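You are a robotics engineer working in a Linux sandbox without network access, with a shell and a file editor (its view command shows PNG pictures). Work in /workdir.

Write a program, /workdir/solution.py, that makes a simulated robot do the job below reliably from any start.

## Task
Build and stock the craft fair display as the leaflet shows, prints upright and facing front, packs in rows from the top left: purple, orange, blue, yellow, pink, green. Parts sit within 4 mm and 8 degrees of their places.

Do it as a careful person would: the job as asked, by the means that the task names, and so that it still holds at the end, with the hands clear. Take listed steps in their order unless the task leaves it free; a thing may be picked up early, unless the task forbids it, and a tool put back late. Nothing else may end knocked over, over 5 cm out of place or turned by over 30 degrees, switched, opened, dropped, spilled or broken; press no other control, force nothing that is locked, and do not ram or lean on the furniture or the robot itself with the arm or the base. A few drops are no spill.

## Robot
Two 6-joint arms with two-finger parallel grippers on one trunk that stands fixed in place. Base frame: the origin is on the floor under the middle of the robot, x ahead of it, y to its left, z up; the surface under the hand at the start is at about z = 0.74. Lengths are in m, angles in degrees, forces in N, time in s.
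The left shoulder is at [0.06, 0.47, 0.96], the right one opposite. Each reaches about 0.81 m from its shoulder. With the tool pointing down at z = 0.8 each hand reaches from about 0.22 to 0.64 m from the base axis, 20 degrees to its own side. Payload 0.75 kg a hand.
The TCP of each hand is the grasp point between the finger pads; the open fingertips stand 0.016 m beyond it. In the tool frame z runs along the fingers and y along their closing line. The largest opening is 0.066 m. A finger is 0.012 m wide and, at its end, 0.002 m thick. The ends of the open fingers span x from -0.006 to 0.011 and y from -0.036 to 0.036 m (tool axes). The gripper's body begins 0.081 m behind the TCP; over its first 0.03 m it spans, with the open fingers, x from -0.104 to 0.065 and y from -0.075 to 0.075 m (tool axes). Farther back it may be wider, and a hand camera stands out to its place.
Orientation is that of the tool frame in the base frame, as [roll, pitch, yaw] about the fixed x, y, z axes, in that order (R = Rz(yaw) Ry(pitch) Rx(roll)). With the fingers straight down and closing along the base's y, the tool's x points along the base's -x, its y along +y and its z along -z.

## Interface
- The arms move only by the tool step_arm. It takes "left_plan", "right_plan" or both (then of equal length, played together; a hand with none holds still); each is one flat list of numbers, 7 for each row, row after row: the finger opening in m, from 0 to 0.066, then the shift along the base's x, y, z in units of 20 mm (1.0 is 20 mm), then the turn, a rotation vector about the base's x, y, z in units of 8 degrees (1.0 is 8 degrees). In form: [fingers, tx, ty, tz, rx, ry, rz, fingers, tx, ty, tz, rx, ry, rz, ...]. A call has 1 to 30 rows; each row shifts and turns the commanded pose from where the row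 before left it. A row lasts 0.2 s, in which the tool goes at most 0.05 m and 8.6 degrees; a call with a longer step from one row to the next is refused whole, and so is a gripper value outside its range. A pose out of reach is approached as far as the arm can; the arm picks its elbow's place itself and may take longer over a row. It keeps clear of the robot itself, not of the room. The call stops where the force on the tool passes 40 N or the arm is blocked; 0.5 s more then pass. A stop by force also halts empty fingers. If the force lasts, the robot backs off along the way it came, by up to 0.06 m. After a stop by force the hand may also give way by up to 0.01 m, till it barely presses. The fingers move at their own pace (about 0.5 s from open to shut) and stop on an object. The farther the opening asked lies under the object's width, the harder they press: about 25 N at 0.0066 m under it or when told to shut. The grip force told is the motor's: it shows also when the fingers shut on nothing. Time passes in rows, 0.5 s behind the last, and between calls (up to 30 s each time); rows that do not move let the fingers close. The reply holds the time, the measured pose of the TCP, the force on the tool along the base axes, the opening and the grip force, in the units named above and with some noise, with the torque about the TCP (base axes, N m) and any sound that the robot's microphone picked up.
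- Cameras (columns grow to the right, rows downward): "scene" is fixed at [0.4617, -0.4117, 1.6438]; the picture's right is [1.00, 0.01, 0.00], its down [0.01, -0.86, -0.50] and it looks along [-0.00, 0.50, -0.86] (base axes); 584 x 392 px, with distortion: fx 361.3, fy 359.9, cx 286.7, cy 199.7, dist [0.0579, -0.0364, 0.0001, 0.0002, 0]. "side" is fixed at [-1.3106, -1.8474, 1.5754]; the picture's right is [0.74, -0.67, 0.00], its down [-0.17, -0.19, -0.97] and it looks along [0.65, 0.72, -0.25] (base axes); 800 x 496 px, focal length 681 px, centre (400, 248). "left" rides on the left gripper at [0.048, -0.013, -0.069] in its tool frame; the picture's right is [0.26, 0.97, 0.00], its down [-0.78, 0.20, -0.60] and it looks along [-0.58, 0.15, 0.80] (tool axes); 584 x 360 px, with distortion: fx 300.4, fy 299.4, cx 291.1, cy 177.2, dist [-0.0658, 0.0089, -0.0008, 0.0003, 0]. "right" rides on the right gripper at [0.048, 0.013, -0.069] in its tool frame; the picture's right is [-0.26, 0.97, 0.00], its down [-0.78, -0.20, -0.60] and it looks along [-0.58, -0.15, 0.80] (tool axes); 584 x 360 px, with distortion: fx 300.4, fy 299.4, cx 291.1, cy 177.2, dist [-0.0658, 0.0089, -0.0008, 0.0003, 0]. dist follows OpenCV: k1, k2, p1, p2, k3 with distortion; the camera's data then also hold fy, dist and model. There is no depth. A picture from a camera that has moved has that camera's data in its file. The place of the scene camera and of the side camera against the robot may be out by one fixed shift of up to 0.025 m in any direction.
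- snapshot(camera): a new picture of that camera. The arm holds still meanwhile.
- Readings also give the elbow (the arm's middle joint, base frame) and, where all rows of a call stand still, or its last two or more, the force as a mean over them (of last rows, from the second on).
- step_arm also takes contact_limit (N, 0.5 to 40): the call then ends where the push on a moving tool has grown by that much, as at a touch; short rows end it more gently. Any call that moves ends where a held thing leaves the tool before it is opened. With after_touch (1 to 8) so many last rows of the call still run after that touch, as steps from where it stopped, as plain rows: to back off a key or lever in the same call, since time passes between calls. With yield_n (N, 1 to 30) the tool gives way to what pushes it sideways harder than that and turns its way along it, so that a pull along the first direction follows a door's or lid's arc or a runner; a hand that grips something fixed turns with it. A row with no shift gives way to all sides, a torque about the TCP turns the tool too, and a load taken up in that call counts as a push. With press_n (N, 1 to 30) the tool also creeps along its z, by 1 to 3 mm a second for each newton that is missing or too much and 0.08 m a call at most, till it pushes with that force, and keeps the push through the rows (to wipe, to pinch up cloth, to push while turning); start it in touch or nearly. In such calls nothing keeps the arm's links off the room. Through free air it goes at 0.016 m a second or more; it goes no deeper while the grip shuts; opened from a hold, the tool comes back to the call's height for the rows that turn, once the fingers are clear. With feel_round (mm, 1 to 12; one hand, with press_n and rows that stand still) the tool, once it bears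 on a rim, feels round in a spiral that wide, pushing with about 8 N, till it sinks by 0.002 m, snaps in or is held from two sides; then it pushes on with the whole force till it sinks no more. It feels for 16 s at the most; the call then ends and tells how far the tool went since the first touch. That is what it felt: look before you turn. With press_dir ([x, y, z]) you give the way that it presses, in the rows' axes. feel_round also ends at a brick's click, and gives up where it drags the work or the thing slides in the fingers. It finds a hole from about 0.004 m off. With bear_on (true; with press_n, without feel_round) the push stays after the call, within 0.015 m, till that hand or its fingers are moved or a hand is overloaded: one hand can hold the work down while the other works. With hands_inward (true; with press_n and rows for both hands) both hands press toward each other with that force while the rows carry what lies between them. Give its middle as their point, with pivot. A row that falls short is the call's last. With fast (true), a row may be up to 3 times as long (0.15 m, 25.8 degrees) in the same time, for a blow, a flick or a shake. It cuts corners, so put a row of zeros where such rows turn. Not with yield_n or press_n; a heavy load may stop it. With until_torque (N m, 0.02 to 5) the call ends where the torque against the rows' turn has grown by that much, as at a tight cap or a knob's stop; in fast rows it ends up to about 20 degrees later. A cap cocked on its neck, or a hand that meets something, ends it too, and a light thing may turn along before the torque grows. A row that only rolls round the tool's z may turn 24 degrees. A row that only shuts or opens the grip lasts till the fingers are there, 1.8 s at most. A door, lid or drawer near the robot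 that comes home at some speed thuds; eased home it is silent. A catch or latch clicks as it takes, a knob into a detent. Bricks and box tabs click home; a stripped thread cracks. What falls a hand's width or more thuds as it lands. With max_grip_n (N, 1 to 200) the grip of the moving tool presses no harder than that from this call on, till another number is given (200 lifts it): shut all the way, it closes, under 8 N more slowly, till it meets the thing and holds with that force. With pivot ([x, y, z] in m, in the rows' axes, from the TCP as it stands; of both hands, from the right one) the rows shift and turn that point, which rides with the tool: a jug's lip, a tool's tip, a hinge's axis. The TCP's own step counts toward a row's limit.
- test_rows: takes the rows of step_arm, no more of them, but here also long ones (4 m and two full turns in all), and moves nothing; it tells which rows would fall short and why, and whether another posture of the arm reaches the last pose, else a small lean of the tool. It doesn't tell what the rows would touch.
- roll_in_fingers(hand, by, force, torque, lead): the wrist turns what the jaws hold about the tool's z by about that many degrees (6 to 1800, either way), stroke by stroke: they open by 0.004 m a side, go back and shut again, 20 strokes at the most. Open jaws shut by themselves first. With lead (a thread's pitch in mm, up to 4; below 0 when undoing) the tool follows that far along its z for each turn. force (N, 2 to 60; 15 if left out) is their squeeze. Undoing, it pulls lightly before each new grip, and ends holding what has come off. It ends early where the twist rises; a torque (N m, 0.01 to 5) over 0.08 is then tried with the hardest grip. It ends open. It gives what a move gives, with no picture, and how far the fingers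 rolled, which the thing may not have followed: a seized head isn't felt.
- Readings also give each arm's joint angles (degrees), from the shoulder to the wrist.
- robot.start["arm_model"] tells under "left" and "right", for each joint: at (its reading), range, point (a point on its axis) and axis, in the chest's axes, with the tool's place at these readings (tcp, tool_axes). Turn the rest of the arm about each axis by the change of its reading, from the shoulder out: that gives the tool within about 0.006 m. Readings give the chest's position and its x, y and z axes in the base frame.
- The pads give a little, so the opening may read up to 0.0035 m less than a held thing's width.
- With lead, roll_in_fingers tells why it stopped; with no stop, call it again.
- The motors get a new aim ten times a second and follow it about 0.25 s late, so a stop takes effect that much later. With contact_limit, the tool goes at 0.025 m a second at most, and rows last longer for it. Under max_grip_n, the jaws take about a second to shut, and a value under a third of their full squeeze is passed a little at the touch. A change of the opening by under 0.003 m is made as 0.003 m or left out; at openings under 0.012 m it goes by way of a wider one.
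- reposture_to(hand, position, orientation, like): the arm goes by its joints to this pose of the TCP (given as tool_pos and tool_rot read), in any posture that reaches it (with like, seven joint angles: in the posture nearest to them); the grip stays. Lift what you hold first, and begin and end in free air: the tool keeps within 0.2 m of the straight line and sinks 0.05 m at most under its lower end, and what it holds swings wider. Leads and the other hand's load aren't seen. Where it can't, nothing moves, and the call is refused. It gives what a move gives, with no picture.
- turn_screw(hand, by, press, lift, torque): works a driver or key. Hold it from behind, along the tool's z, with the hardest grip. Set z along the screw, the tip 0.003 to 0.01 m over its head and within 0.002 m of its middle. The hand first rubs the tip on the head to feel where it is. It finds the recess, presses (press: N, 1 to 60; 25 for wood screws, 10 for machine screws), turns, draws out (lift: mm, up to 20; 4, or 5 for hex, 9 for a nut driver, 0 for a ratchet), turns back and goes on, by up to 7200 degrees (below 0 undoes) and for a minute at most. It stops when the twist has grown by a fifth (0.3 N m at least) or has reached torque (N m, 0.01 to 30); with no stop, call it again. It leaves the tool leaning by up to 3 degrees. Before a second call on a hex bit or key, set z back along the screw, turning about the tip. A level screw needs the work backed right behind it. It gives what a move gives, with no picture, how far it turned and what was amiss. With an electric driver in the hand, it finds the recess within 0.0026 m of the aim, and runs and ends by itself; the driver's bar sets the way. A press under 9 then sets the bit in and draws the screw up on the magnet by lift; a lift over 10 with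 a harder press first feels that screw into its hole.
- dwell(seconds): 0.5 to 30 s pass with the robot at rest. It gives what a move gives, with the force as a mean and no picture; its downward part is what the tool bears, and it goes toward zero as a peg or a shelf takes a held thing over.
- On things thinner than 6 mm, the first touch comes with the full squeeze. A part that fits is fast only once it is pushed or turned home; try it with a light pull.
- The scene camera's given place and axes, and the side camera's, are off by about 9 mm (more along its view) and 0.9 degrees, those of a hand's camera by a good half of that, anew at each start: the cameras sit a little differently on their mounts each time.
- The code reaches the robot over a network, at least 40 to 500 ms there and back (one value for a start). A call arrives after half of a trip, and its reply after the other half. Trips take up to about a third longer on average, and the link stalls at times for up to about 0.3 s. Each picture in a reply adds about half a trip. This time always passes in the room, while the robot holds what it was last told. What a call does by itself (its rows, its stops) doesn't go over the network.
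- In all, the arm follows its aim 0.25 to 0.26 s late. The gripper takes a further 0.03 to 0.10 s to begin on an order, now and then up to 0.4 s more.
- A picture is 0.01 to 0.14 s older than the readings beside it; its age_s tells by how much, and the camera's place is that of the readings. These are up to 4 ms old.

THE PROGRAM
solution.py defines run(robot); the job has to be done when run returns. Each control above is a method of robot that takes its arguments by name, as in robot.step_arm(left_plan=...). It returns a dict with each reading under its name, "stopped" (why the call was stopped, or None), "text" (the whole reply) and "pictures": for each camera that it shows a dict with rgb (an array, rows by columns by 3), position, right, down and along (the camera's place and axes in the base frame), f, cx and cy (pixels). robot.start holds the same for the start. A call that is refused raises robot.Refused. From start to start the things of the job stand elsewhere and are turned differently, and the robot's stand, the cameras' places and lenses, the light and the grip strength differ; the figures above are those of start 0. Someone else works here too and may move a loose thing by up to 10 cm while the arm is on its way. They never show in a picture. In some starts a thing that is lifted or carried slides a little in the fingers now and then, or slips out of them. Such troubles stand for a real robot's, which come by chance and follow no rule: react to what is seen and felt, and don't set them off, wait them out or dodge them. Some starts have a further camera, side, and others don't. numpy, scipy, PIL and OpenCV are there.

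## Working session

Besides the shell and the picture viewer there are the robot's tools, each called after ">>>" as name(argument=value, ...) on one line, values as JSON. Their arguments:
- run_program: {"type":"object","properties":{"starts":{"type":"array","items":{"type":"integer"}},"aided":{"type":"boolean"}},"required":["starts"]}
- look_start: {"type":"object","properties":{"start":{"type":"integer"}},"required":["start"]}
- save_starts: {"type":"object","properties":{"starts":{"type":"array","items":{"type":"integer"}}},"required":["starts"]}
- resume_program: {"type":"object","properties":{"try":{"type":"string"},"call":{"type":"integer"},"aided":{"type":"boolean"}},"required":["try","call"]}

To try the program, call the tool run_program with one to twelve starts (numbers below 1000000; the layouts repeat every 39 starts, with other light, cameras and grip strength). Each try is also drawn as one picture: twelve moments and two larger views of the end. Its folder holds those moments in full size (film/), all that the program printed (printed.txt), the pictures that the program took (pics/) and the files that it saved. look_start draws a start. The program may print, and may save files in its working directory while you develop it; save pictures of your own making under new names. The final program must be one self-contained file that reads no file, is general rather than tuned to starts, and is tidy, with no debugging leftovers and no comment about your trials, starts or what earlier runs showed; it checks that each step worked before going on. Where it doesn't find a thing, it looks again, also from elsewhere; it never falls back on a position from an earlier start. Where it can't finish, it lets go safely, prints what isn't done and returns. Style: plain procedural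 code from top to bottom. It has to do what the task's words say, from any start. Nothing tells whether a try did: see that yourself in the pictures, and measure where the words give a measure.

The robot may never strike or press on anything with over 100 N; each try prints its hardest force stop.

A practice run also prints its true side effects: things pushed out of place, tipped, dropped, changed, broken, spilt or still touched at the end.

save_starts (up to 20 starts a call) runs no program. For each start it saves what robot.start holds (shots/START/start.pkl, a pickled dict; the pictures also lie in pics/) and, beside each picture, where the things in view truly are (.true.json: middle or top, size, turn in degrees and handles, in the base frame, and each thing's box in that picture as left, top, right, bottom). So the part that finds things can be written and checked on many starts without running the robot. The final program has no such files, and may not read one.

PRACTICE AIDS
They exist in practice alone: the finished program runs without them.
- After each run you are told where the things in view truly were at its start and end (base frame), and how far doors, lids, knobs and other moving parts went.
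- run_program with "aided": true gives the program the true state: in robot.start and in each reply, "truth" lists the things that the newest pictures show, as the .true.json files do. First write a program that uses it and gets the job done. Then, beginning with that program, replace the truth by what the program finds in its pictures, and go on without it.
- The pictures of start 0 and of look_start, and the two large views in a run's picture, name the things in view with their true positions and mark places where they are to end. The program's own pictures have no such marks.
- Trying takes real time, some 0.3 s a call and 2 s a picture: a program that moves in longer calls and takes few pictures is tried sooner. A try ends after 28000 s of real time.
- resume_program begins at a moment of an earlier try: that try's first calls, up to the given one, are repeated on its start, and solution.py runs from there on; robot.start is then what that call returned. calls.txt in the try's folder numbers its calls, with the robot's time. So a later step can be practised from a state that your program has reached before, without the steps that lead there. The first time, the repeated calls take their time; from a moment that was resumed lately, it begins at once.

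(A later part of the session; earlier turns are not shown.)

>>> run_program(starts=[57,58,59,61,63,64,65,67,68,69,70,71], aided=true)

```text
start 57: the program ran to its end; ended at 472 s after 213 calls; force stops 0; side effects: none; picture: runs/027_start57/film.png
truly, at the start (base frame, m): stepped side middle [0.511, -0.149, 0.831], turned -90.0 degrees; stepped side middle [0.511, -0.197, 0.831], turned -90.0 degrees; slotted shelf middle [0.38, 0.37, 0.759], turned -88.0 degrees; slotted shelf middle [0.437, 0.424, 0.759], turned -96.0 degrees; slotted shelf middle [0.325, 0.406, 0.759], turned -90.0 degrees; navy sign middle [0.58, 0.366, 0.782], turned -90.0 degrees; pink sticker pack middle [0.57, -0.259, 0.781], turned -90.0 degrees; green sticker pack middle [0.38, -0.337, 0.781], turned -90.0 degrees; blue sticker pack middle [0.57, -0.337, 0.781], turned -90.0 degrees; yellow sticker pack middle [0.475, -0.259, 0.781], turned -90.0 degrees; purple sticker pack middle [0.38, -0.259, 0.781], turned -90.0 degrees; orange sticker pack middle [0.475, -0.337, 0.781], turned -90.0 degrees; price tag middle [0.365, 0.186, 0.78], turned -90.0 degrees; purple tester spray middle [0.326, -0.315, 0.799], turned 44.0 degrees; display base middle [0.495, 0.056, 0.755], turned -90.0 degrees; display board middle [0.465, 0.056, 0.752], turned -90.0 degrees
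truly, at the end (base frame, m): stepped side middle [0.496, 0.141, 0.831], turned -90.0 degrees; stepped side middle [0.496, -0.029, 0.831], turned -90.0 degrees; slotted shelf middle [0.486, 0.056, 0.804], turned -90.0 degrees; slotted shelf middle [0.447, 0.056, 0.78], turned -90.0 degrees; slotted shelf middle [0.523, 0.056, 0.828], turned -90.0 degrees; navy sign middle [0.642, 0.226, 0.747], turned -90.0 degrees; pink sticker pack middle [0.57, -0.259, 0.781], turned -90.0 degrees; green sticker pack middle [0.38, -0.337, 0.781], turned -90.0 degrees; blue sticker pack middle [0.57, -0.337, 0.781], turned -90.0 degrees; yellow sticker pack middle [0.475, -0.259, 0.781], turned -90.0 degrees; purple sticker pack middle [0.38, -0.259, 0.781], turned -90.0 degrees; orange sticker pack middle [0.475, -0.337, 0.781], turned -90.0 degrees; price tag middle [0.365, 0.186, 0.78], turned -90.0 degrees; purple tester spray middle [0.326, -0.315, 0.799], turned 44.0 degrees
sign: the sign has slipped out
sign: no way to take the part
sign: no way to take the part
sign: no way to take the part
sign: no way to take the part
sign: no way to take the part
sign: no way to take the part
Not done: sign, purple pack, orange pack, blue pack, yellow pack, pink pack, green pack, tester spray, price tag
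sim 472 s, real 1087 s, cpu 157 s, from 06:27:31, calls 212, done 5

start 58: the program ran to its end; ended at 706 s after 343 calls; force stops 0; side effects: none; picture: runs/027_start58/film.png
truly, at the start (base frame, m): stepped side middle [0.511, -0.099, 0.831], turned -90.0 degrees; stepped side middle [0.511, -0.147, 0.831], turned -90.0 degrees; slotted shelf middle [0.364, 0.474, 0.759], turned 100.0 degrees; slotted shelf middle [0.434, 0.466, 0.759], turned 88.0 degrees; slotted shelf middle [0.49, 0.416, 0.759], turned -92.0 degrees; navy sign middle [0.58, 0.416, 0.782], turned -90.0 degrees; pink sticker pack middle [0.57, -0.209, 0.781], turned -90.0 degrees; green sticker pack middle [0.38, -0.287, 0.781], turned -90.0 degrees; blue sticker pack middle [0.57, -0.287, 0.781], turned -90.0 degrees; yellow sticker pack middle [0.475, -0.209, 0.781], turned -90.0 degrees; purple sticker pack middle [0.38, -0.209, 0.781], turned -90.0 degrees; orange sticker pack middle [0.475, -0.287, 0.781], turned -90.0 degrees; price tag middle [0.365, 0.236, 0.78], turned -90.0 degrees; purple tester spray middle [0.338, 0.063, 0.799], turned -65.0 degrees; display board middle [0.465, 0.106, 0.752], turned -90.0 degrees; display base middle [0.495, 0.106, 0.755], turned -90.0 degrees
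truly, at the end (base frame, m): stepped side middle [0.496, 0.191, 0.831], turned -90.0 degrees; stepped side middle [0.495, 0.02, 0.831], turned -90.0 degrees; slotted shelf middle [0.523, 0.106, 0.828], turned 90.0 degrees; slotted shelf middle [0.485, 0.106, 0.804], turned 90.0 degrees; slotted shelf middle [0.447, 0.105, 0.78], turned -90.0 degrees; navy sign middle [0.555, 0.105, 0.908], turned -90.0 degrees; pink sticker pack middle [0.57, -0.209, 0.781], turned -90.0 degrees; green sticker pack middle [0.38, -0.287, 0.781], turned -90.0 degrees; blue sticker pack middle [0.522, -0.197, 0.75], turned -91.0 degrees; yellow sticker pack middle [0.475, -0.209, 0.781], turned -90.0 degrees; purple sticker pack middle [0.524, 0.146, 0.856], turned -90.0 degrees; orange sticker pack middle [0.524, 0.066, 0.856], turned -90.0 degrees; price tag middle [0.365, 0.236, 0.78], turned -90.0 degrees; purple tester spray middle [0.338, 0.063, 0.799], turned -65.0 degrees
top shelf: the shelf 2 has slipped out
blue pack: the pack 6 has slipped out
blue pack: no way to take the part
blue pack: no way to take the part
blue pack: no way to take the part
blue pack: no way to take the part
blue pack: no way to take the part
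blue pack: no way to take the part
Not done: blue pack, yellow pack, pink pack, green pack, tester spray, price tag
sim 706 s, real 1601 s, cpu 210 s, from 06:26:18, calls 341, done 8

start 59: the program ran to its end; ended at 955 s after 485 calls; force stops 0; side effects: none; picture: runs/027_start59/film.png
truly, at the start (base frame, m): stepped side middle [0.511, -0.149, 0.831], turned -90.0 degrees; stepped side middle [0.511, -0.197, 0.831], turned -90.0 degrees; slotted shelf middle [0.344, 0.334, 0.759], turned -112.0 degrees; slotted shelf middle [0.435, 0.368, 0.759], turned -90.0 degrees; slotted shelf middle [0.49, 0.366, 0.759], turned -92.0 degrees; navy sign middle [0.58, 0.366, 0.782], turned -90.0 degrees; pink sticker pack middle [0.57, -0.259, 0.781], turned -90.0 degrees; green sticker pack middle [0.38, -0.337, 0.781], turned -90.0 degrees; blue sticker pack middle [0.57, -0.337, 0.781], turned -90.0 degrees; yellow sticker pack middle [0.475, -0.259, 0.781], turned -90.0 degrees; purple sticker pack middle [0.38, -0.259, 0.781], turned -90.0 degrees; orange sticker pack middle [0.475, -0.337, 0.781], turned -90.0 degrees; price tag middle [0.365, 0.186, 0.78], turned -90.0 degrees; purple tester spray middle [0.628, -0.157, 0.799], turned 44.0 degrees; display board middle [0.465, 0.056, 0.752], turned -90.0 degrees; display base middle [0.495, 0.056, 0.755], turned -90.0 degrees
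truly, at the end (base frame, m): stepped side middle [0.495, 0.141, 0.831], turned -90.0 degrees; stepped side middle [0.495, -0.029, 0.831], turned -90.0 degrees; slotted shelf middle [0.523, 0.055, 0.828], turned -90.0 degrees; slotted shelf middle [0.485, 0.055, 0.804], turned -90.0 degrees; slotted shelf middle [0.447, 0.057, 0.78], turned -90.0 degrees; navy sign middle [0.555, 0.056, 0.908], turned -90.0 degrees; pink sticker pack middle [0.448, 0.096, 0.808], turned -90.0 degrees; green sticker pack middle [0.448, 0.018, 0.808], turned -90.0 degrees; blue sticker pack middle [0.485, 0.096, 0.832], turned -90.0 degrees; yellow sticker pack middle [0.485, 0.016, 0.832], turned -90.0 degrees; purple sticker pack middle [0.522, 0.095, 0.856], turned -90.0 degrees; orange sticker pack middle [0.52, 0.014, 0.856], turned -90.0 degrees; price tag middle [0.447, 0.196, 0.78], turned -90.0 degrees; purple tester spray middle [0.453, -0.093, 0.803], turned -90.0 degrees
purple pack: the pack 1 has slipped out
pink pack: the pack 5 has slipped out
The display is built and stocked.
sim 955 s, real 2019 s, cpu 204 s, from 06:26:54, calls 483, done 14

start 61: the program ran to its end; ended at 588 s after 263 calls; force stops 0; side effects: none; picture: runs/027_start61/film.png
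truly, at the start (base frame, m): stepped side middle [0.511, -0.149, 0.831], turned -90.0 degrees; stepped side middle [0.511, -0.197, 0.831], turned -90.0 degrees; slotted shelf middle [0.358, 0.418, 0.759], turned 77.0 degrees; slotted shelf middle [0.435, 0.368, 0.759], turned -90.0 degrees; slotted shelf middle [0.49, 0.366, 0.759], turned -92.0 degrees; navy sign middle [0.58, 0.366, 0.782], turned -90.0 degrees; pink sticker pack middle [0.57, -0.259, 0.781], turned -90.0 degrees; green sticker pack middle [0.38, -0.337, 0.781], turned -90.0 degrees; blue sticker pack middle [0.57, -0.337, 0.781], turned -90.0 degrees; yellow sticker pack middle [0.475, -0.259, 0.781], turned -90.0 degrees; purple sticker pack middle [0.38, -0.259, 0.781], turned -90.0 degrees; orange sticker pack middle [0.475, -0.337, 0.781], turned -90.0 degrees; price tag middle [0.365, 0.186, 0.78], turned -90.0 degrees; purple tester spray middle [0.314, -0.25, 0.799], turned 75.0 degrees; display base middle [0.495, 0.056, 0.755], turned -90.0 degrees; display board middle [0.465, 0.056, 0.752], turned -90.0 degrees
truly, at the end (base frame, m): stepped side middle [0.497, 0.14, 0.831], turned -90.0 degrees; stepped side middle [0.496, -0.03, 0.831], turned -90.0 degrees; slotted shelf middle [0.486, 0.055, 0.804], turned 90.0 degrees; slotted shelf middle [0.449, 0.055, 0.78], turned -90.0 degrees; slotted shelf middle [0.524, 0.055, 0.828], turned 90.0 degrees; navy sign middle [0.614, 0.085, 0.75], turned -91.0 degrees; pink sticker pack middle [0.57, -0.259, 0.781], turned -90.0 degrees; green sticker pack middle [0.38, -0.337, 0.781], turned -90.0 degrees; blue sticker pack middle [0.57, -0.337, 0.781], turned -90.0 degrees; yellow sticker pack middle [0.475, -0.259, 0.781], turned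 -90.0 degrees; purple sticker pack middle [0.38, -0.259, 0.781], turned -90.0 degrees; orange sticker pack middle [0.475, -0.337, 0.781], turned -90.0 degrees; price tag middle [0.365, 0.186, 0.78], turned -90.0 degrees; purple tester spray middle [0.314, -0.25, 0.799], turned 75.0 degrees
bottom shelf: the shelf 1 needs another grip
bottom shelf: something has been moved
sign: the sign has slipped out
sign: no way to take the part
sign: no way to take the part
sign: no way to take the part
sign: no way to take the part
sign: no way to take the part
sign: no way to take the part
Not done: sign, purple pack, orange pack, blue pack, yellow pack, pink pack, green pack, tester spray, price tag
sim 588 s, real 1342 s, cpu 214 s, from 06:27:30, calls 262, done 5

start 63: the program ran to its end; ended at 996 s after 392 calls; force stops 0; side effects: none; picture: runs/027_start63/film.png
truly, at the start (base frame, m): stepped side middle [0.511, -0.149, 0.831], turned -90.0 degrees; stepped side middle [0.511, -0.197, 0.831], turned -90.0 degrees; slotted shelf middle [0.33, 0.367, 0.759], turned 106.0 degrees; slotted shelf middle [0.622, 0.442, 0.759], turned 88.0 degrees; slotted shelf middle [0.528, 0.354, 0.759], turned -102.0 degrees; navy sign middle [0.58, 0.366, 0.782], turned -90.0 degrees; pink sticker pack middle [0.57, -0.259, 0.781], turned -90.0 degrees; green sticker pack middle [0.38, -0.337, 0.781], turned -90.0 degrees; blue sticker pack middle [0.57, -0.337, 0.781], turned -90.0 degrees; yellow sticker pack middle [0.475, -0.259, 0.781], turned -90.0 degrees; purple sticker pack middle [0.38, -0.259, 0.781], turned -90.0 degrees; orange sticker pack middle [0.475, -0.337, 0.781], turned -90.0 degrees; price tag middle [0.365, 0.186, 0.78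], turned -90.0 degrees; purple tester spray middle [0.318, -0.12, 0.799], turned 71.0 degrees; display board middle [0.465, 0.056, 0.752], turned -90.0 degrees; display base middle [0.495, 0.056, 0.755], turned -90.0 degrees
truly, at the end (base frame, m): stepped side middle [0.495, -0.029, 0.831], turned -90.0 degrees; stepped side middle [0.496, 0.141, 0.831], turned -90.0 degrees; slotted shelf middle [0.447, 0.055, 0.78], turned 90.0 degrees; slotted shelf middle [0.523, 0.056, 0.828], turned 90.0 degrees; slotted shelf middle [0.486, 0.055, 0.804], turned 90.0 degrees; navy sign middle [0.555, 0.056, 0.908], turned -90.0 degrees; pink sticker pack middle [0.57, -0.259, 0.781], turned -90.0 degrees; green sticker pack middle [0.38, -0.337, 0.781], turned -90.0 degrees; blue sticker pack middle [0.57, -0.337, 0.781], turned -90.0 degrees; yellow sticker pack middle [0.475, -0.259, 0.781], turned -91.0 degrees; purple sticker pack middle [0.523, 0.095, 0.856], turned -90.0 degrees; orange sticker pack middle [0.475, -0.339, 0.786], turned -90.0 degrees; price tag middle [0.365, 0.186, 0.78], turned -90.0 degrees; purple tester spray middle [0.319, -0.12, 0.799], turned 71.0 degrees
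middle shelf: the shelf 1 has slipped out
middle shelf: stopped: DEV DROP
orange pack: the pack 4 has slipped out
orange pack: the pack 4 is not seen where it was
orange pack: the grip on the pack 4 has missed
orange pack: the grip on the pack 4 has missed
orange pack: the pack 4 is not seen in the hand
orange pack: the pack 4 is not seen in the hand
orange pack: the pack 4 is not seen in the hand
withdrawing: the pack 4 does not sit right
Not done: orange pack, blue pack, yellow pack, pink pack, green pack, tester spray, price tag
sim 996 s, real 2088 s, cpu 225 s, from 06:26:17, calls 390, done 7

start 64: the program ran to its end; ended at 1081 s after 527 calls; force stops 0; side effects: none; picture: runs/027_start64/film.png
truly, at the start (base frame, m): stepped side middle [0.461, -0.149, 0.831], turned -90.0 degrees; stepped side middle [0.461, -0.197, 0.831], turned -90.0 degrees; slotted shelf middle [0.31, 0.425, 0.759], turned -106.0 degrees; slotted shelf middle [0.385, 0.368, 0.759], turned -90.0 degrees; slotted shelf middle [0.44, 0.366, 0.759], turned -92.0 degrees; navy sign middle [0.53, 0.366, 0.782], turned -90.0 degrees; pink sticker pack middle [0.52, -0.259, 0.781], turned -90.0 degrees; green sticker pack middle [0.33, -0.337, 0.781], turned -90.0 degrees; blue sticker pack middle [0.52, -0.337, 0.781], turned -90.0 degrees; yellow sticker pack middle [0.425, -0.259, 0.781], turned -90.0 degrees; purple sticker pack middle [0.33, -0.259, 0.781], turned -90.0 degrees; orange sticker pack middle [0.425, -0.337, 0.781], turned -90.0 degrees; price tag middle [0.315, 0.186, 0.78], turned -90.0 degrees; purple tester spray middle [0.382, -0.273, 0.799], turned 52.0 degrees; display base middle [0.445, 0.056, 0.755], turned -90.0 degrees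; display board middle [0.415, 0.056, 0.752], turned -90.0 degrees
truly, at the end (base frame, m): stepped side middle [0.446, 0.141, 0.831], turned -90.0 degrees; stepped side middle [0.445, -0.03, 0.831], turned -90.0 degrees; slotted shelf middle [0.472, 0.055, 0.828], turned -90.0 degrees; slotted shelf middle [0.435, 0.055, 0.804], turned -90.0 degrees; slotted shelf middle [0.397, 0.055, 0.78], turned -90.0 degrees; navy sign middle [0.505, 0.056, 0.908], turned -90.0 degrees; pink sticker pack middle [0.398, 0.094, 0.808], turned -90.0 degrees; green sticker pack middle [0.398, 0.016, 0.808], turned -90.0 degrees; blue sticker pack middle [0.436, 0.094, 0.832], turned -90.0 degrees; yellow sticker pack middle [0.436, 0.015, 0.832], turned -90.0 degrees; purple sticker pack middle [0.473, 0.095, 0.856], turned -90.0 degrees; orange sticker pack middle [0.473, 0.015, 0.856], turned -90.0 degrees; price tag middle [0.397, 0.197, 0.78], turned -90.0 degrees; purple tester spray middle [0.403, -0.093, 0.803], turned -90.0 degrees
top shelf: the shelf 3 has slipped out
blue pack: the pack 6 has slipped out
blue pack: the pack 6 is not seen in the hand
blue pack: the pack 6 is not seen in the hand
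tester spray: the spray has slipped out
The display is built and stocked.
sim 1081 s, real 2288 s, cpu 281 s, from 06:27:30, calls 524, done 14

start 65: the program ran to its end; ended at 1389 s after 603 calls; force stops 0; side effects: none; picture: runs/027_start65/film.png
truly, at the start (base frame, m): stepped side middle [0.561, -0.149, 0.831], turned -90.0 degrees; stepped side middle [0.561, -0.197, 0.831], turned -90.0 degrees; slotted shelf middle [0.405, 0.421, 0.759], turned 111.0 degrees; slotted shelf middle [0.485, 0.368, 0.759], turned -90.0 degrees; slotted shelf middle [0.522, 0.438, 0.759], turned 89.0 degrees; navy sign middle [0.63, 0.366, 0.782], turned -90.0 degrees; pink sticker pack middle [0.62, -0.259, 0.781], turned -90.0 degrees; green sticker pack middle [0.43, -0.337, 0.781], turned -90.0 degrees; blue sticker pack middle [0.62, -0.337, 0.781], turned -90.0 degrees; yellow sticker pack middle [0.525, -0.259, 0.781], turned -90.0 degrees; purple sticker pack middle [0.43, -0.259, 0.781], turned -90.0 degrees; orange sticker pack middle [0.525, -0.337, 0.781], turned -90.0 degrees; price tag middle [0.415, 0.186, 0.78], turned -90.0 degrees; purple tester spray middle [0.366, -0.274, 0.799], turned 97.0 degrees; display board middle [0.515, 0.056, 0.752], turned -90.0 degrees; display base middle [0.545, 0.056, 0.755], turned -90.0 degrees
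truly, at the end (base frame, m): stepped side middle [0.546, -0.029, 0.831], turned -90.0 degrees; stepped side middle [0.546, 0.141, 0.831], turned -90.0 degrees; slotted shelf middle [0.497, 0.055, 0.78], turned 90.0 degrees; slotted shelf middle [0.573, 0.056, 0.828], turned -90.0 degrees; slotted shelf middle [0.536, 0.055, 0.804], turned 90.0 degrees; navy sign middle [0.606, 0.056, 0.908], turned -90.0 degrees; pink sticker pack middle [0.498, 0.095, 0.808], turned -90.0 degrees; green sticker pack middle [0.497, 0.016, 0.808], turned -90.0 degrees; blue sticker pack middle [0.535, 0.095, 0.832], turned -90.0 degrees; yellow sticker pack middle [0.535, 0.016, 0.832], turned -90.0 degrees; purple sticker pack middle [0.573, 0.096, 0.856], turned -90.0 degrees; orange sticker pack middle [0.573, 0.017, 0.856], turned -89.0 degrees; price tag middle [0.497, 0.197, 0.78], turned -90.0 degrees; purple tester spray middle [0.503, -0.093, 0.803], turned -91.0 degrees
top shelf: the shelf 1 has slipped out
blue pack: the pack 6 has slipped out
blue pack: the part is not found
blue pack: the pack 6 is not seen in the hand
tester spray: the spray has slipped out
The display is built and stocked.
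sim 1389 s, real 2793 s, cpu 380 s, from 06:26:55, calls 600, done 14

start 67: the program ran to its end; ended at 737 s after 400 calls; force stops 0; side effects: none; picture: runs/027_start67/film.png
truly, at the start (base frame, m): stepped side middle [0.461, -0.099, 0.831], turned -90.0 degrees; stepped side middle [0.461, -0.147, 0.831], turned -90.0 degrees; slotted shelf middle [0.341, 0.367, 0.759], turned 91.0 degrees; slotted shelf middle [0.385, 0.418, 0.759], turned -90.0 degrees; slotted shelf middle [0.44, 0.416, 0.759], turned -92.0 degrees; navy sign middle [0.53, 0.416, 0.782], turned -90.0 degrees; pink sticker pack middle [0.52, -0.209, 0.781], turned -90.0 degrees; green sticker pack middle [0.33, -0.287, 0.781], turned -90.0 degrees; blue sticker pack middle [0.52, -0.287, 0.781], turned -90.0 degrees; yellow sticker pack middle [0.425, -0.209, 0.781], turned -90.0 degrees; purple sticker pack middle [0.33, -0.209, 0.781], turned -90.0 degrees; orange sticker pack middle [0.425, -0.287, 0.781], turned -90.0 degrees; price tag middle [0.315, 0.236, 0.78], turned -90.0 degrees; purple tester spray middle [0.3, -0.016, 0.799], turned -19.0 degrees; display base middle [0.445, 0.106, 0.755], turned -90.0 degrees; display board middle [0.415, 0.106, 0.752], turned -90.0 degrees
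truly, at the end (base frame, m): stepped side middle [0.446, 0.191, 0.831], turned -90.0 degrees; stepped side middle [0.446, 0.021, 0.831], turned -90.0 degrees; slotted shelf middle [0.474, 0.106, 0.828], turned 90.0 degrees; slotted shelf middle [0.436, 0.106, 0.804], turned -90.0 degrees; slotted shelf middle [0.398, 0.106, 0.78], turned -90.0 degrees; navy sign middle [0.506, 0.106, 0.908], turned -90.0 degrees; pink sticker pack middle [0.399, 0.145, 0.808], turned -90.0 degrees; green sticker pack middle [0.398, 0.067, 0.808], turned -90.0 degrees; blue sticker pack middle [0.437, 0.147, 0.832], turned -90.0 degrees; yellow sticker pack middle [0.436, 0.067, 0.832], turned -90.0 degrees; purple sticker pack middle [0.475, 0.145, 0.856], turned -90.0 degrees; orange sticker pack middle [0.474, 0.066, 0.856], turned -90.0 degrees; price tag middle [0.397, 0.248, 0.78], turned -90.0 degrees; purple tester spray middle [0.403, -0.043, 0.803], turned -90.0 degrees
purple pack: stopped: DEV DROP
pink pack: stopped: DEV DROP
The display is built and stocked.
sim 737 s, real 1665 s, cpu 148 s, from 06:26:14, calls 398, done 14

start 68: the program ran to its end; ended at 981 s after 421 calls; force stops 0; side effects: none; picture: runs/027_start68/film.png
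truly, at the start (base frame, m): stepped side middle [0.511, -0.099, 0.831], turned -90.0 degrees; stepped side middle [0.511, -0.147, 0.831], turned -90.0 degrees; slotted shelf middle [0.338, 0.389, 0.759], turned -120.0 degrees; slotted shelf middle [0.5, 0.468, 0.759], turned -118.0 degrees; slotted shelf middle [0.623, 0.249, 0.759], turned -97.0 degrees; navy sign middle [0.58, 0.416, 0.782], turned -90.0 degrees; pink sticker pack middle [0.57, -0.209, 0.781], turned -90.0 degrees; green sticker pack middle [0.38, -0.287, 0.781], turned -90.0 degrees; blue sticker pack middle [0.57, -0.287, 0.781], turned -90.0 degrees; yellow sticker pack middle [0.475, -0.209, 0.781], turned -90.0 degrees; purple sticker pack middle [0.38, -0.209, 0.781], turned -90.0 degrees; orange sticker pack middle [0.475, -0.287, 0.781], turned -90.0 degrees; price tag middle [0.365, 0.236, 0.78], turned -90.0 degrees; purple tester spray middle [0.334, -0.097, 0.799], turned 18.0 degrees; display board middle [0.465, 0.106, 0.752], turned -90.0 degrees; display base middle [0.495, 0.106, 0.755], turned -90.0 degrees
truly, at the end (base frame, m): stepped side middle [0.496, 0.021, 0.831], turned -90.0 degrees; stepped side middle [0.495, 0.191, 0.831], turned -90.0 degrees; slotted shelf middle [0.485, 0.106, 0.804], turned -90.0 degrees; slotted shelf middle [0.447, 0.106, 0.78], turned -90.0 degrees; slotted shelf middle [0.522, 0.107, 0.828], turned -90.0 degrees; navy sign middle [0.555, 0.106, 0.908], turned 90.0 degrees; pink sticker pack middle [0.57, -0.209, 0.781], turned -90.0 degrees; green sticker pack middle [0.38, -0.287, 0.781], turned -90.0 degrees; blue sticker pack middle [0.486, 0.146, 0.832], turned -90.0 degrees; yellow sticker pack middle [0.499, -0.097, 0.793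], turned -90.0 degrees; purple sticker pack middle [0.523, 0.147, 0.856], turned -90.0 degrees; orange sticker pack middle [0.523, 0.066, 0.856], turned -90.0 degrees; price tag middle [0.365, 0.236, 0.78], turned -90.0 degrees; purple tester spray middle [0.334, -0.097, 0.799], turned 18.0 degrees
sign: the sign has slipped out
yellow pack: the pack 3 has slipped out
yellow pack: no way to take the part
yellow pack: no way to take the part
yellow pack: no way to take the part
yellow pack: no way to take the part
yellow pack: no way to take the part
yellow pack: no way to take the part
Not done: yellow pack, pink pack, green pack, tester spray, price tag
sim 981 s, real 2084 s, cpu 282 s, from 06:26:17, calls 419, done 9

start 69: the program ran to its end; ended at 1046 s after 470 calls; force stops 0; side effects: none; picture: runs/027_start69/film.png
truly, at the start (base frame, m): stepped side middle [0.511, -0.149, 0.831], turned -90.0 degrees; stepped side middle [0.511, -0.197, 0.831], turned -90.0 degrees; slotted shelf middle [0.493, 0.35, 0.759], turned -98.0 degrees; slotted shelf middle [0.435, 0.368, 0.759], turned -90.0 degrees; slotted shelf middle [0.326, 0.2, 0.759], turned 89.0 degrees; navy sign middle [0.58, 0.366, 0.782], turned -90.0 degrees; pink sticker pack middle [0.57, -0.259, 0.781], turned -90.0 degrees; green sticker pack middle [0.38, -0.337, 0.781], turned -90.0 degrees; blue sticker pack middle [0.57, -0.337, 0.781], turned -90.0 degrees; yellow sticker pack middle [0.475, -0.259, 0.781], turned -90.0 degrees; purple sticker pack middle [0.38, -0.259, 0.781], turned -90.0 degrees; orange sticker pack middle [0.475, -0.337, 0.781], turned -90.0 degrees; price tag middle [0.365, 0.186, 0.78], turned -90.0 degrees; purple tester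 spray middle [0.327, -0.068, 0.799], turned 20.0 degrees; display base middle [0.495, 0.056, 0.755], turned -90.0 degrees; display board middle [0.465, 0.056, 0.752], turned -90.0 degrees
truly, at the end (base frame, m): stepped side middle [0.496, 0.14, 0.831], turned -90.0 degrees; stepped side middle [0.496, -0.029, 0.831], turned -90.0 degrees; slotted shelf middle [0.448, 0.055, 0.78], turned -90.0 degrees; slotted shelf middle [0.486, 0.055, 0.804], turned -90.0 degrees; slotted shelf middle [0.524, 0.055, 0.828], turned 90.0 degrees; navy sign middle [0.555, 0.055, 0.908], turned 90.0 degrees; pink sticker pack middle [0.448, 0.094, 0.808], turned -90.0 degrees; green sticker pack middle [0.448, 0.016, 0.808], turned -90.0 degrees; blue sticker pack middle [0.486, 0.094, 0.832], turned -90.0 degrees; yellow sticker pack middle [0.486, 0.014, 0.832], turned 90.0 degrees; purple sticker pack middle [0.524, 0.094, 0.856], turned -90.0 degrees; orange sticker pack middle [0.524, 0.015, 0.856], turned -90.0 degrees; price tag middle [0.447, 0.197, 0.78], turned -90.0 degrees; purple tester spray middle [0.453, -0.093, 0.803], turned -90.0 degrees
sign: the sign has slipped out
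yellow pack: the pack 3 has slipped out
price tag: stopped: DEV DROP
The display is built and stocked.
sim 1046 s, real 2126 s, cpu 216 s, from 06:26:48, calls 467, done 14

start 70: the program ran to its end; ended at 1046 s after 460 calls; force stops 0; side effects: none; picture: runs/027_start70/film.png
truly, at the start (base frame, m): stepped side middle [0.511, -0.149, 0.831], turned -90.0 degrees; stepped side middle [0.511, -0.197, 0.831], turned -90.0 degrees; slotted shelf middle [0.323, 0.371, 0.759], turned -121.0 degrees; slotted shelf middle [0.435, 0.368, 0.759], turned -90.0 degrees; slotted shelf middle [0.49, 0.366, 0.759], turned -92.0 degrees; navy sign middle [0.58, 0.366, 0.782], turned -90.0 degrees; pink sticker pack middle [0.57, -0.259, 0.781], turned -90.0 degrees; green sticker pack middle [0.38, -0.337, 0.781], turned -90.0 degrees; blue sticker pack middle [0.57, -0.337, 0.781], turned -90.0 degrees; yellow sticker pack middle [0.475, -0.259, 0.781], turned -90.0 degrees; purple sticker pack middle [0.38, -0.259, 0.781], turned -90.0 degrees; orange sticker pack middle [0.475, -0.337, 0.781], turned -90.0 degrees; price tag middle [0.365, 0.186, 0.78], turned -90.0 degrees; purple tester spray middle [0.398, -0.196, 0.799], turned 178.0 degrees; display base middle [0.495, 0.056, 0.755], turned -90.0 degrees; display board middle [0.465, 0.056, 0.752], turned -90.0 degrees
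truly, at the end (base frame, m): stepped side middle [0.497, -0.03, 0.831], turned -90.0 degrees; stepped side middle [0.498, 0.14, 0.831], turned -90.0 degrees; slotted shelf middle [0.525, 0.055, 0.828], turned -90.0 degrees; slotted shelf middle [0.486, 0.055, 0.804], turned -90.0 degrees; slotted shelf middle [0.449, 0.055, 0.78], turned -90.0 degrees; navy sign middle [0.557, 0.055, 0.908], turned -90.0 degrees; pink sticker pack middle [0.449, 0.095, 0.808], turned -90.0 degrees; green sticker pack middle [0.449, 0.016, 0.808], turned -91.0 degrees; blue sticker pack middle [0.487, 0.094, 0.832], turned -90.0 degrees; yellow sticker pack middle [0.487, 0.015, 0.832], turned -90.0 degrees; purple sticker pack middle [0.526, 0.094, 0.856], turned -90.0 degrees; orange sticker pack middle [0.526, 0.014, 0.856], turned -90.0 degrees; price tag middle [0.449, 0.196, 0.78], turned -90.0 degrees; purple tester spray middle [0.454, -0.093, 0.803], turned -90.0 degrees
purple pack: the pack 1 has slipped out
pink pack: the pack 5 has slipped out
The display is built and stocked.
sim 1046 s, real 2086 s, cpu 197 s, from 06:27:36, calls 458, done 14

start 71: the program ran to its end; ended at 516 s after 204 calls; force stops 0; side effects: none; picture: runs/027_start71/film.png
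truly, at the start (base frame, m): stepped side middle [0.561, -0.149, 0.831], turned -90.0 degrees; stepped side middle [0.561, -0.197, 0.831], turned -90.0 degrees; slotted shelf middle [0.43, 0.37, 0.759], turned -88.0 degrees; slotted shelf middle [0.485, 0.368, 0.759], turned -90.0 degrees; slotted shelf middle [0.547, 0.357, 0.759], turned 86.0 degrees; navy sign middle [0.63, 0.366, 0.782], turned -90.0 degrees; pink sticker pack middle [0.62, -0.259, 0.781], turned -90.0 degrees; green sticker pack middle [0.43, -0.337, 0.781], turned -90.0 degrees; blue sticker pack middle [0.62, -0.337, 0.781], turned -90.0 degrees; yellow sticker pack middle [0.525, -0.259, 0.781], turned -90.0 degrees; purple sticker pack middle [0.43, -0.259, 0.781], turned -90.0 degrees; orange sticker pack middle [0.525, -0.337, 0.781], turned -90.0 degrees; price tag middle [0.415, 0.186, 0.78], turned -90.0 degrees; purple tester spray middle [0.401, 0.083, 0.799], turned 20.0 degrees; display base middle [0.545, 0.056, 0.755], turned -90.0 degrees; display board middle [0.515, 0.056, 0.752], turned -90.0 degrees
truly, at the end (base frame, m): stepped side middle [0.546, 0.141, 0.831], turned -90.0 degrees; stepped side middle [0.546, -0.029, 0.831], turned -90.0 degrees; slotted shelf middle [0.536, 0.056, 0.804], turned -90.0 degrees; slotted shelf middle [0.498, 0.056, 0.78], turned -90.0 degrees; slotted shelf middle [0.606, 0.35, 0.758], turned 90.0 degrees; navy sign middle [0.63, 0.366, 0.782], turned -90.0 degrees; pink sticker pack middle [0.62, -0.259, 0.781], turned -90.0 degrees; green sticker pack middle [0.43, -0.337, 0.781], turned -90.0 degrees; blue sticker pack middle [0.62, -0.337, 0.781], turned -90.0 degrees; yellow sticker pack middle [0.525, -0.259, 0.781], turned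 -90.0 degrees; purple sticker pack middle [0.43, -0.259, 0.781], turned -90.0 degrees; orange sticker pack middle [0.525, -0.337, 0.781], turned -90.0 degrees; price tag middle [0.415, 0.186, 0.78], turned -90.0 degrees; purple tester spray middle [0.401, 0.083, 0.799], turned 20.0 degrees
middle shelf: the shelf 2 has slipped out
top shelf: no way to take the part
top shelf: no way to take the part
top shelf: no way to take the part
top shelf: no way to take the part
top shelf: no way to take the part
top shelf: no way to take the part
top shelf: no way to take the part
Not done: top shelf, sign, purple pack, orange pack, blue pack, yellow pack, pink pack, green pack, tester spray, price tag
sim 515 s, real 1174 s, cpu 155 s, from 06:26:50, calls 203, done 4
```

```bash
cd /workdir; for f in runs/*/log.txt; do awk -v f=$f '/PICK_UP/{n++; t=$1; what=$3" "$4} /WILL DROP/{dev=1} /DEV DROP/{d=$1; dev=0} /HAND_OVER|PUT_IN|PICK_UP/{ph=$2} /SETBACK in (pick_up|hand_over|put_in).*slipped out/{ if (d!=$1) print f, "pick", n, what, ph, "dt", $1-t}' $f; done | sed 's/runs.//; s/.log.txt//'; ls -d runs/* | wc -l
```

```text
015_start3 pick 3 shelf 2 PUT_IN dt 26.5
015_start7 pick 5 shelf 3 HAND_OVER dt 53.2
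016_start21 pick 1 side 2 HAND_OVER dt 26.8
016_start23 pick 3 shelf 1 PUT_IN dt 18.7
016_start23 pick 5 shelf 2 PUT_IN dt 13.9
017_start20 pick 3 shelf 1 PUT_IN dt 24.8
017_start77 pick 1 side 2 HAND_OVER dt 41.2
020_start19 pick 1 side 1 PUT_IN dt 76.4
020_start19 pick 4 shelf 1 PICK_UP dt 21.9
020_start35 pick 4 shelf 1 PICK_UP dt 21.3
020_start37 pick 5 shelf 2 PICK_UP dt 19.2
021_start42 pick 6 shelf 1 PUT_IN dt 44.9
025_start55 pick 2 side 1 PICK_UP dt 48.6
026_start106 pick 3 shelf 2 PUT_IN dt 21.6
027_start63 pick 4 shelf 1 PUT_IN dt 27.3
133
```

```bash
cd /workdir && cat d25.py st.py d30.py; cat src/20_shape.py | sed -n 1,174p
```

```text
exec(open('st.py').read())
import re
def base_of(d): return next(np.array(t['centre'])*1000-[0,0,7] for t in d['truth0'] if t['name']=='display base')
if __name__=='__main__' and len(sys.argv)>1:
  for r in sorted(glob.glob(sys.argv[1])):
    d=pickle.load(open(r+'/data.pkl','rb')); b=base_of(d); lines=open(r+'/log.txt').read().split('\n'); print(r)
    for i,l in enumerate(lines):
        g=re.search(r'SETBACK in do_job the (.*) has slipped',l)
        if not g: continue
        name=g.group(1); j=next((j for j in range(i,len(lines)) if '  stock ' in lines[j]),None)
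        if j is None: continue
        ks=[int(x.group(1)) for l2 in lines[i:j] for x in [re.search(r'look#(\d+)',l2)] if x]
        seen={}
        for k in ks:
            for t in d['looks'][k]['truth']:
                if name.split()[0] in t['name']: seen[tuple(t['centre'])]=t
        odd=[t for t in seen.values() if not any(np.abs(np.array(t['centre'])-u['centre']).max()<0.004 for u in d['truth0']) and not(abs(t['centre'][2]-.831)<.002 and t['tilt']==0)]
        print('  ',l[:7],name,'looks',ks[0],ks[-1],'|',*['%s yaw %d tilt %d z %s'%((np.array(t['centre'])*1000-b).round().astype(int),t['yaw'],t['tilt'],(np.array(t['foot_top_z'])*1000-748).round().astype(int)) for t in odd],'| found:',*[x[14:60] for x in lines[j+1:j+7] if x[15:].startswith(name)][:1])
# helpers to redo take_stock offline
exec(open('/workdir/rl.py').read())
def views_of(d,ks):
    out=[]
    for k in ks:
        w,vs=look_views(d,k); out+=[frozen(v,arm_items(w,v.arm)) for v in vs]
    return out
def jobs_for(w):
    jobs=make_jobs()
    for j in jobs:
        f=[p for p in on_table(w) if p.sort==j.sort and p.colour==j.colour and in_place(p,j)]
        if f: j.part=f[0]; f[0].job=j
    return jobs
def crop(v,c,r,scale,names=None):
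    pc=put(inv(chain_frame(v.chain)),c); px=project(v,pc)
    if pc[2]<20 or not in_picture(v,px): return None
    R=r*v.lens[0]/pc[2]; im=draw(v,scale,names,flip=False); x0,y0=np.maximum(px-R,0)*scale; x1,y1=(px+R)*scale
    return cv2.resize(im[int(y0):int(y1),int(x0):int(x1)],(380,380))
exec(open('st.py').read())
d=data(sys.argv[1]); w=world_at(d,int(sys.argv[2])); p=next(p for p in w.parts if p.name==sys.argv[3]); print(p.state,to_six(pose_of(p)))
for q in on_table(w):
    if q.state=='loose': print(q.name,pose_of(q)[:3,3].round(),pose_of(q)[:3,2].round(2))
for lab,obs in (('all',standing(w,p)),('fixed',fixed(w)),('fixtures',fixed(w)[:len(w.fixtures)]),('table',fixed(w)[:2]),('none',[])):
    print(lab,[(arm.name[0],g.sink,len(c),np.isfinite(c).sum(),round(c.min(),1)) for arm,g,c,q in ways_to_take(w,p,pose_of(p),obs)])

# ---------------------------------------------------------------- shapes: convex solids and edges

SPACING = 1.5
DARK, MIXED, LIGHT, WOODEN = -1, 0, 1, 2


def around(middle, half):
    return middle - half, middle + half


def corners(x, y, z):
    return np.array(list(itertools.product(x, y, z)), float)


def edge(a, b, n1, n2, dark=(0, 0, 0), lift=(0, 0, 0), rule=0, runs_on=0):
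    """An edge between two faces. dark points to its darker side, if known; lift leads out of the solid.
    rule 0: seen with either face; 1: with the first; 2: with the first while the second is turned away;
    3: with just one of them, as the outline of a round thing is; 4: a printed line, seen unless the view grazes it.
    runs_on: how far a curve goes on beyond its ends."""
    return np.r_[a, b, unit(n1), unit(n2), dark, lift, rule, runs_on].astype(float)


def prism_edges(profile, axis, lo, hi):
    """Edges of a counter-clockwise profile drawn out along an axis; the profile uses the two other axes."""
    u, v = [np.eye(3)[i] for i in range(3) if i != axis]
    w = np.eye(3)[axis]
    points = [a * u + b * v for a, b in profile]
    normals = []
    for a, b in zip(points, points[1:] + points[:1]):
        normals.append(unit(((b - a) @ v) * u - ((b - a) @ u) * v))
    out = []
    for i, (a, b) in enumerate(zip(points, points[1:] + points[:1])):
        out.append(edge(a + lo * w, b + lo * w, normals[i], -w))
        out.append(edge(a + hi * w, b + hi * w, normals[i], w))
        if normals[i] @ normals[i - 1] < 0.5:
            out.append(edge(a + lo * w, a + hi * w, normals[i], normals[i - 1]))
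    return out


def box_edges(x, y, z):
    return prism_edges([(x[0], y[0]), (x[1], y[0]), (x[1], y[1]), (x[0], y[1])], 2, *z)


def slot_edges(x, y, top, chamfer):
    """The rim of a chamfered slot in a level face."""
    out = []
    ring = np.array([(x[0], y[0], top), (x[1], y[0], top), (x[1], y[1], top), (x[0], y[1], top)], float)
    for a, b in zip(ring, np.roll(ring, -1, 0)):
        inward = np.cross(Z, unit(b - a))
        slope = inward + Z
        out.append(edge(a - chamfer * Z, b - chamfer * Z, slope, inward, inward, chamfer * Z, rule=1))
        out.append(edge(a - chamfer * inward, b - chamfer * inward, Z, slope, inward, rule=2))
    return out


def circle(radius, z=0, count=24):
    return turn(Z, (np.arange(count) + 0.5) * 360 / count)[:, :, 0] * radius + z * Z


def round_edges(rings):
    """The outline of a round thing that is given as a row of rings of points."""
    rings = np.array(rings)
    a, b, c, d = rings[:-1], np.roll(rings[:-1], -1, 1), np.roll(rings[1:], -1, 1), rings[1:]
    faces = np.cross(c - a, d - b)
    rows = [(a, d, faces, np.roll(faces, 1, 1)), (a[1:], b[1:], faces[1:], faces[:-1])]
    return [edge(*e, rule=3, runs_on=9) for row in rows for e in np.concatenate(row, -1).reshape(-1, 4, 3)]


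def print_edges(x, outline, runs_on):
    """The outline of a patch on a front face at x: in y and z, counter-clockwise round a light one."""
    points = np.c_[np.full(len(outline), x), outline[:, :2]]
    return [edge(a, b, -X, -X, np.cross(unit(b - a), X), rule=4, runs_on=runs_on) for a, b in zip(points, np.roll(points, -1, 0))]


def make_shape(solids, edges, tone):
    """solids: the corner points of each convex piece."""
    hulls = [np.unique(ConvexHull(s).equations.round(5), axis=0) for s in solids]
    planes = np.tile([0, 0, 1, -1e6], (len(hulls), max(map(len, hulls)), 1)).astype(np.float32)
    for row, hull in zip(planes, hulls):
        row[:len(hull)] = hull
    edges = np.array(edges).reshape(-1, 20)
    size = length(edges[:, 3:6] - edges[:, :3])
    count = np.maximum(1, np.round(size / SPACING)).astype(int)
    index = np.repeat(np.arange(len(edges)), count)
    share = (np.arange(len(index)) - np.repeat(np.cumsum(count) - count, count) + 0.5) / count[index]
    e = edges[index]
    points = np.vstack(solids)
    centre = (points.min(0) + points.max(0)) / 2
    return Bag(solids=solids, planes=planes, tone=tone, centre=centre, half=points.max(0) - centre,
               radius=length(points - centre).max(),
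               p=e[:, :3] + share[:, None] * (e[:, 3:6] - e[:, :3]), along=unit(e[:, 3:6] - e[:, :3]),
               end=np.minimum(share, 1 - share) * size[index] + e[:, 19], n1=e[:, 6:9], n2=e[:, 9:12],
               dark=e[:, 12:15], lift=e[:, 15:18] + 0.25 * unit(e[:, 6:9] + e[:, 9:12]), rule=e[:, 18])


def block(x, y, z, tone, more=()):
    return make_shape([corners(x, y, z)], box_edges(x, y, z) + list(more), tone)


def ray_hits(shape, origin, rays):
    """For each ray origin + t * ray, the t at which it enters the shape (inf if it misses)."""
    out = np.full(len(rays), np.inf)
    to = shape.centre - origin
    ahead = np.maximum(unit(rays) @ to, 0)
    near = np.flatnonzero(to @ to - ahead ** 2 < shape.radius ** 2)
    if len(near):
        normals = shape.planes[..., :3]
        rate = (normals.reshape(-1, 3) @ rays[near].T.astype(np.float32)).reshape(*normals.shape[:2], -1)
        rate[np.abs(rate) < 1e-7] = 1e-7
        t = -(normals @ origin + shape.planes[..., 3]).astype(np.float32)[..., None] / rate
        enter = np.where(rate < 0, t, -np.inf).max(1)
        leave = np.where(rate > 0, t, np.inf).min(1)
        out[near] = np.where((enter < leave) & (enter > 0), enter, np.inf).min(0)
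    return out


def distance_to(shape, points):
    """Signed distance of points from a shape; near its corners it comes out a little short."""
    heights = shape.planes[..., :3].reshape(-1, 3) @ points.reshape(-1, 3).T.astype(np.float32)
    heights = heights.reshape(*shape.planes.shape[:2], -1) + shape.planes[..., 3:]
    return heights.max(1).min(0).reshape(points.shape[:-1])


def box_distance(shape, points):
    return length(np.maximum(np.abs(points - shape.centre) - shape.half, 0))


def skin(solids, spacing):
    """Points all over the solids, those on corners and edges preferred."""
    rims, faces = [], []
    for solid in solids:
        for triangle in solid[ConvexHull(solid).simplices]:
            n = int(1.5 * length(triangle - np.roll(triangle, 1, 0)).max() / spacing) + 1
            i, j = np.triu_indices(n + 1)
            weights = np.c_[i, j - i, n - j] / n
            rims.append(weights[weights.min(1) == 0] @ triangle)
            faces.append(weights @ triangle)
    points = np.vstack(list(solids) + rims + faces)
    first = np.unique(np.round(points / spacing), axis=0, return_index=True)[1]
    return points[np.union1d(first, np.arange(sum(map(len, solids))))]


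def make_cloud(points):
    """Points in small bundles, so that most of them need not be looked at singly."""
    groups = [points]
    while len(groups[0]) > 24:
        groups = [half for g in groups for half in np.array_split(g[np.argsort(g[:, np.ptp(g, axis=0).argmax()])], 2)]
    bundles = np.array([np.resize(g, (max(map(len, groups)), 3)) for g in groups])
    centres, centre = (bundles.min(1) + bundles.max(1)) / 2, (points.min(0) + points.max(0)) / 2
    return Bag(bundles=bundles, centres=centres, radii=length(bundles - centres[:, None]).max(1),
               centre=centre, radius=length(points - centre).max())


def close_in(room, cloud, frames, obstacles):
    """Lower room to the distance from the obstacles of the cloud, set at each of the frames."""
    middles = put(frames, cloud.centre)
    for shape, T in obstacles:
        to_shape = inv(T)
        rows = np.flatnonzero((box_distance(shape, put(to_shape, middles)) - cloud.radius < room) & (room > 0))
        if not len(rows):
            continue
        F = to_shape @ frames[rows]
        centres = put(F, cloud.centres)
        i, k = np.nonzero(box_distance(shape, centres) - cloud.radii < room[rows, None])
        if not len(i):
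            continue
        rough = distance_to(shape, centres[i, k])
        np.minimum.at(room, rows[i], rough + cloud.radii[k])
        near = (rough - cloud.radii[k] < room[rows[i]]) & (room[rows[i]] > 0)
        if near.any():
            i, k = i[near], k[near]
            np.minimum.at(room, rows[i], distance_to(shape, put(F[i], cloud.bundles[k])).min(1))
```

```bash
cd /workdir && for s in 69 68; do grep -v 'play n' runs/027_start$s/log.txt | cut -c1-170 | awk '/WILL DROP (sign|pack)/{f=1} /DO_JOB (purple|pink)/{f=0} f' | awk '/look#/{k=$2; next} {print k, $0}' | grep -v 'spray\|GET_CLEAR\|in do_job\|shelf\|side' | head -32; done
```

```text
  337.0 WILL DROP sign ['left', 9, 2.9]
  337.0 PUT_IN left lean0 sink0 w4 p[ 0  1 39] a[ 0.   -0.71 -0.71] c[ 0.   -0.71  0.71] to [ 60.   0. 128.] real 810
  342.4   STOPPED DEV DROP
  342.4 SETBACK in put_in the sign has slipped out
  342.4 TAKE_STOCK
look#34  358.2 LOOK_ROUND sign real 851
look#41  390.9   stock 34s []
look#41  390.9         sign loose [79.2 51.1  9. ] [  6.4   4.7 177.9]
look#41  390.9 DO_JOB sign real 934
look#41  390.9 PICK_UP sign left cost 33.0 lean0 sink0 w4 p[  0 -62  54] a[ 0.    0.5  -0.87] c[ 0.   -0.87 -0.5 ] real 934
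look#42  422.9        sign loose 0.00/0 at [ 75.1  53.    8.   -4.2   6.1 177.9] moved [ 4.2 -1.8 -0.5 -0.8 -3.6 -0. ]
look#42  430.6 HAND_OVER lean0 sink0 w4 p[   0 -100   54] a[0.   0.97 0.26] c[ 0.   -0.26  0.97] at [-121.  -36.  255.  -63.  -71.   16.] real 982
look#42  430.6   SHORT left 6.6
look#42  430.6   SHORT left 5.1
look#43  443.3        sign held 0.92/93 at [-120.4  -35.7  254.8  -63.   -71.    18.3] moved [-0.   1.7  0.3  0.6  0.1  0.1] slip [-0.7 -0.1  1.3 -0.1 -0.4 -0.1]
look#43  454.4 PUT_IN right lean0 sink0 w4 p[   0 -100   54] a[0.   0.97 0.26] c[ 0.   -0.26  0.97] to [ 60.   0. 128.] real 1026
look#44  462.9        sign held 1.00/116 at [ 53.1   6.7 194.1   0.5  -1.2   1.4] moved [ 0.3  1.   0.8  0.5 -0.9 -0. ] slip [-0.5  0.1  0.5  0.2  0.5 -0.8]
look#45  475.4        sign held 0.95/188 at [ 60.7  -1.1 128.    0.2  -0.1  -0.2] moved [-0.7  0.3  0.2  0.   0.3  0. ] slip [-0.6  0.   0.6  0.2  0.6 -0.5]
look#46  480.4        sign placed 0.92/241 at [ 60.7  -0.8 127.8  -0.   -0.3  -0.4] moved [-0.   0.3 -0.3 -0.3 -0.3 -0.1]
look#46  661.4 WILL DROP pack 3 ['right', 5, 58.7]
look#46  661.4 PUT_IN right lean0 sink0 w60 p[ 1  0 54] a[ 0.71  0.   -0.71] c[0.71 0.   0.71] to [-10. -40.  53.] real 1456
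look#46  666.6   STOPPED DEV DROP
look#46  666.6 SETBACK in put_in the pack 3 has slipped out
look#46  666.6 TAKE_STOCK
look#67  681.8 LOOK_ROUND pack 3 real 1494
look#75  731.9   stock 30s []
look#75  731.9         pack 3 loose [ -39.9 -173.1   15.7] [-90.3   0.2 174.7]
look#75  731.9 DO_JOB yellow pack real 1596
look#75  731.9 PICK_UP pack 3 right cost 17.9 lean0 sink7 w60 p[11  0 16] a[-1.  0. -0.] c[ 0.  0. -1.] real 1597
look#76  760.8        pack 3 loose 1.00/104 at [ -39.9 -172.9   15.8  124.6   -5.1  123.9] moved [ 0.1 -0.1 -0.  -0.   0.  -0.4]
look#76  770.0 HAND_OVER lean0 sink0 w60 p[ 0  0 46] a[ 0.97  0.   -0.26] c[0.26 0.   0.97] at [ -23.  -84.  255.   83.  -52. -105.] real 1638
look#77  781.6        pack 3 held 0.66/459 at [ -24.5  -86.6  267.4   87.6  -50.8 -104.5] moved [-0.4  0.5  1.9 -0.3 -0.1  0.6] slip [-0.9  0.  -5.2 -0.6  0.2  0.4]
  326.3 WILL DROP sign ['left', 9, 3.0]
  326.3 PUT_IN left lean0 sink0 w4 p[ 0  1 39] a[ 0.   -0.71 -0.7 ] c[ 0.   -0.7   0.71] to [ 60.   0. 128.] real 792
  332.1   STOPPED DEV DROP
  332.1 SETBACK in put_in the sign has slipped out
  332.1 TAKE_STOCK
look#35  347.9 LOOK_ROUND sign real 837
look#42  385.1   stock 34s []
look#42  385.1         sign loose [96.1 27.   8.1] [ 32.3   4.1 167.9]
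look#42  385.1 DO_JOB sign real 934
look#42  385.1 PICK_UP sign left cost 24.9 lean0 sink0 w4 p[  0 -75  40] a[ 0.    0.5  -0.87] c[0.   0.87 0.5 ] real 935
look#43  417.4        sign loose 0.00/0 at [ 96.3  26.7   8.1 -46.5  10.7 162.6] moved [-0.2  0.2 -0.2 -0.   0.  -0.1]
look#43  426.0 HAND_OVER lean0 sink0 w4 p[  0 -12  10] a[ 0.   -0.5   0.87] c[ 0.   -0.87 -0.5 ] at [ -17. -168.  281.  -85.   17.   85.] real 985
look#43  426.0   SHORT right 3.0
look#44  442.7        sign held 1.00/145 at [ -17.7 -164.4  279.3  -83.7   17.2   84.5] moved [ 0.2  0.9  2.2  1.2 -0.  -0.1] slip [ 0.7 -0.   0.7 -0.   1.5  0. ]
look#44  455.0 HAND_OVER lean0 sink0 w4 p[ 0  0 40] a[ 0.   -0.71 -0.71] c[ 0.   -0.71  0.71] at [-103. -165.  246.  -72.   37.  124.] real 1045
look#45  465.1        sign held 0.99/71 at [-103.7 -163.4  241.3  -71.9   37.8  123.8] moved [-0.3 -0.6  0.5 -0.2  0.1  0.2] slip [ 0.1 -0.2  1.  -0.2 -0.5  0.1]
look#45  476.8 PUT_IN left lean0 sink0 w4 p[ 0  1 38] a[ 0.   -0.71 -0.71] c[ 0.   -0.71  0.71] to [ 60.   0. 128.] real 1092
look#46  490.5        sign held 0.92/133 at [ 61.2  -1.  191.7  -0.4  -1.   -0. ] moved [ 0.3  1.7 -2.6 -0.5 -0.1  0.2] slip [-1.3  0.1 -0.4  0.2  0.8 -0. ]
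look#47  501.4        sign held 0.94/95 at [ 59.9  -0.  127.9  -0.5  -0.3   0.2] moved [ 0.4 -0.7  1.  -0.1 -0.1  0.3] slip [-0.3 -0.  -0.7  0.4  0.9 -0.1]
look#48  506.8        sign placed 0.88/197 at [ 59.8  -0.  128.1   0.4   0.1   0.2] moved [-0.1 -0.   0.2  0.9  0.3  0. ]
look#48  702.6 WILL DROP pack 3 ['right', 4, 3.0]
look#48  702.6 PUT_IN right lean0 sink0 w4 p[  0 -21  52] a[ 0.    0.86 -0.5 ] c[0.   0.5  0.86] to [-10. -40.  53.] real 1575
look#48  707.0   STOPPED DEV DROP
look#48  707.0 SETBACK in put_in the pack 3 has slipped out
look#48  707.0 TAKE_STOCK
look#71  725.4 LOOK_ROUND pack 3 real 1620
look#86  843.9   stock 92s []
look#86  843.9         pack 3 loose [-160.6 -114.2   -2.3] [-90.7  -1.   90.2]
look#86  843.9 DO_JOB yellow pack real 1852
look#86  843.9 TAKE_STOCK
look#92  883.4   stock 8s []
look#92  883.4         pack 3 loose [-159.3 -114.    -1.4] [-90.6   0.9  89.8]
```

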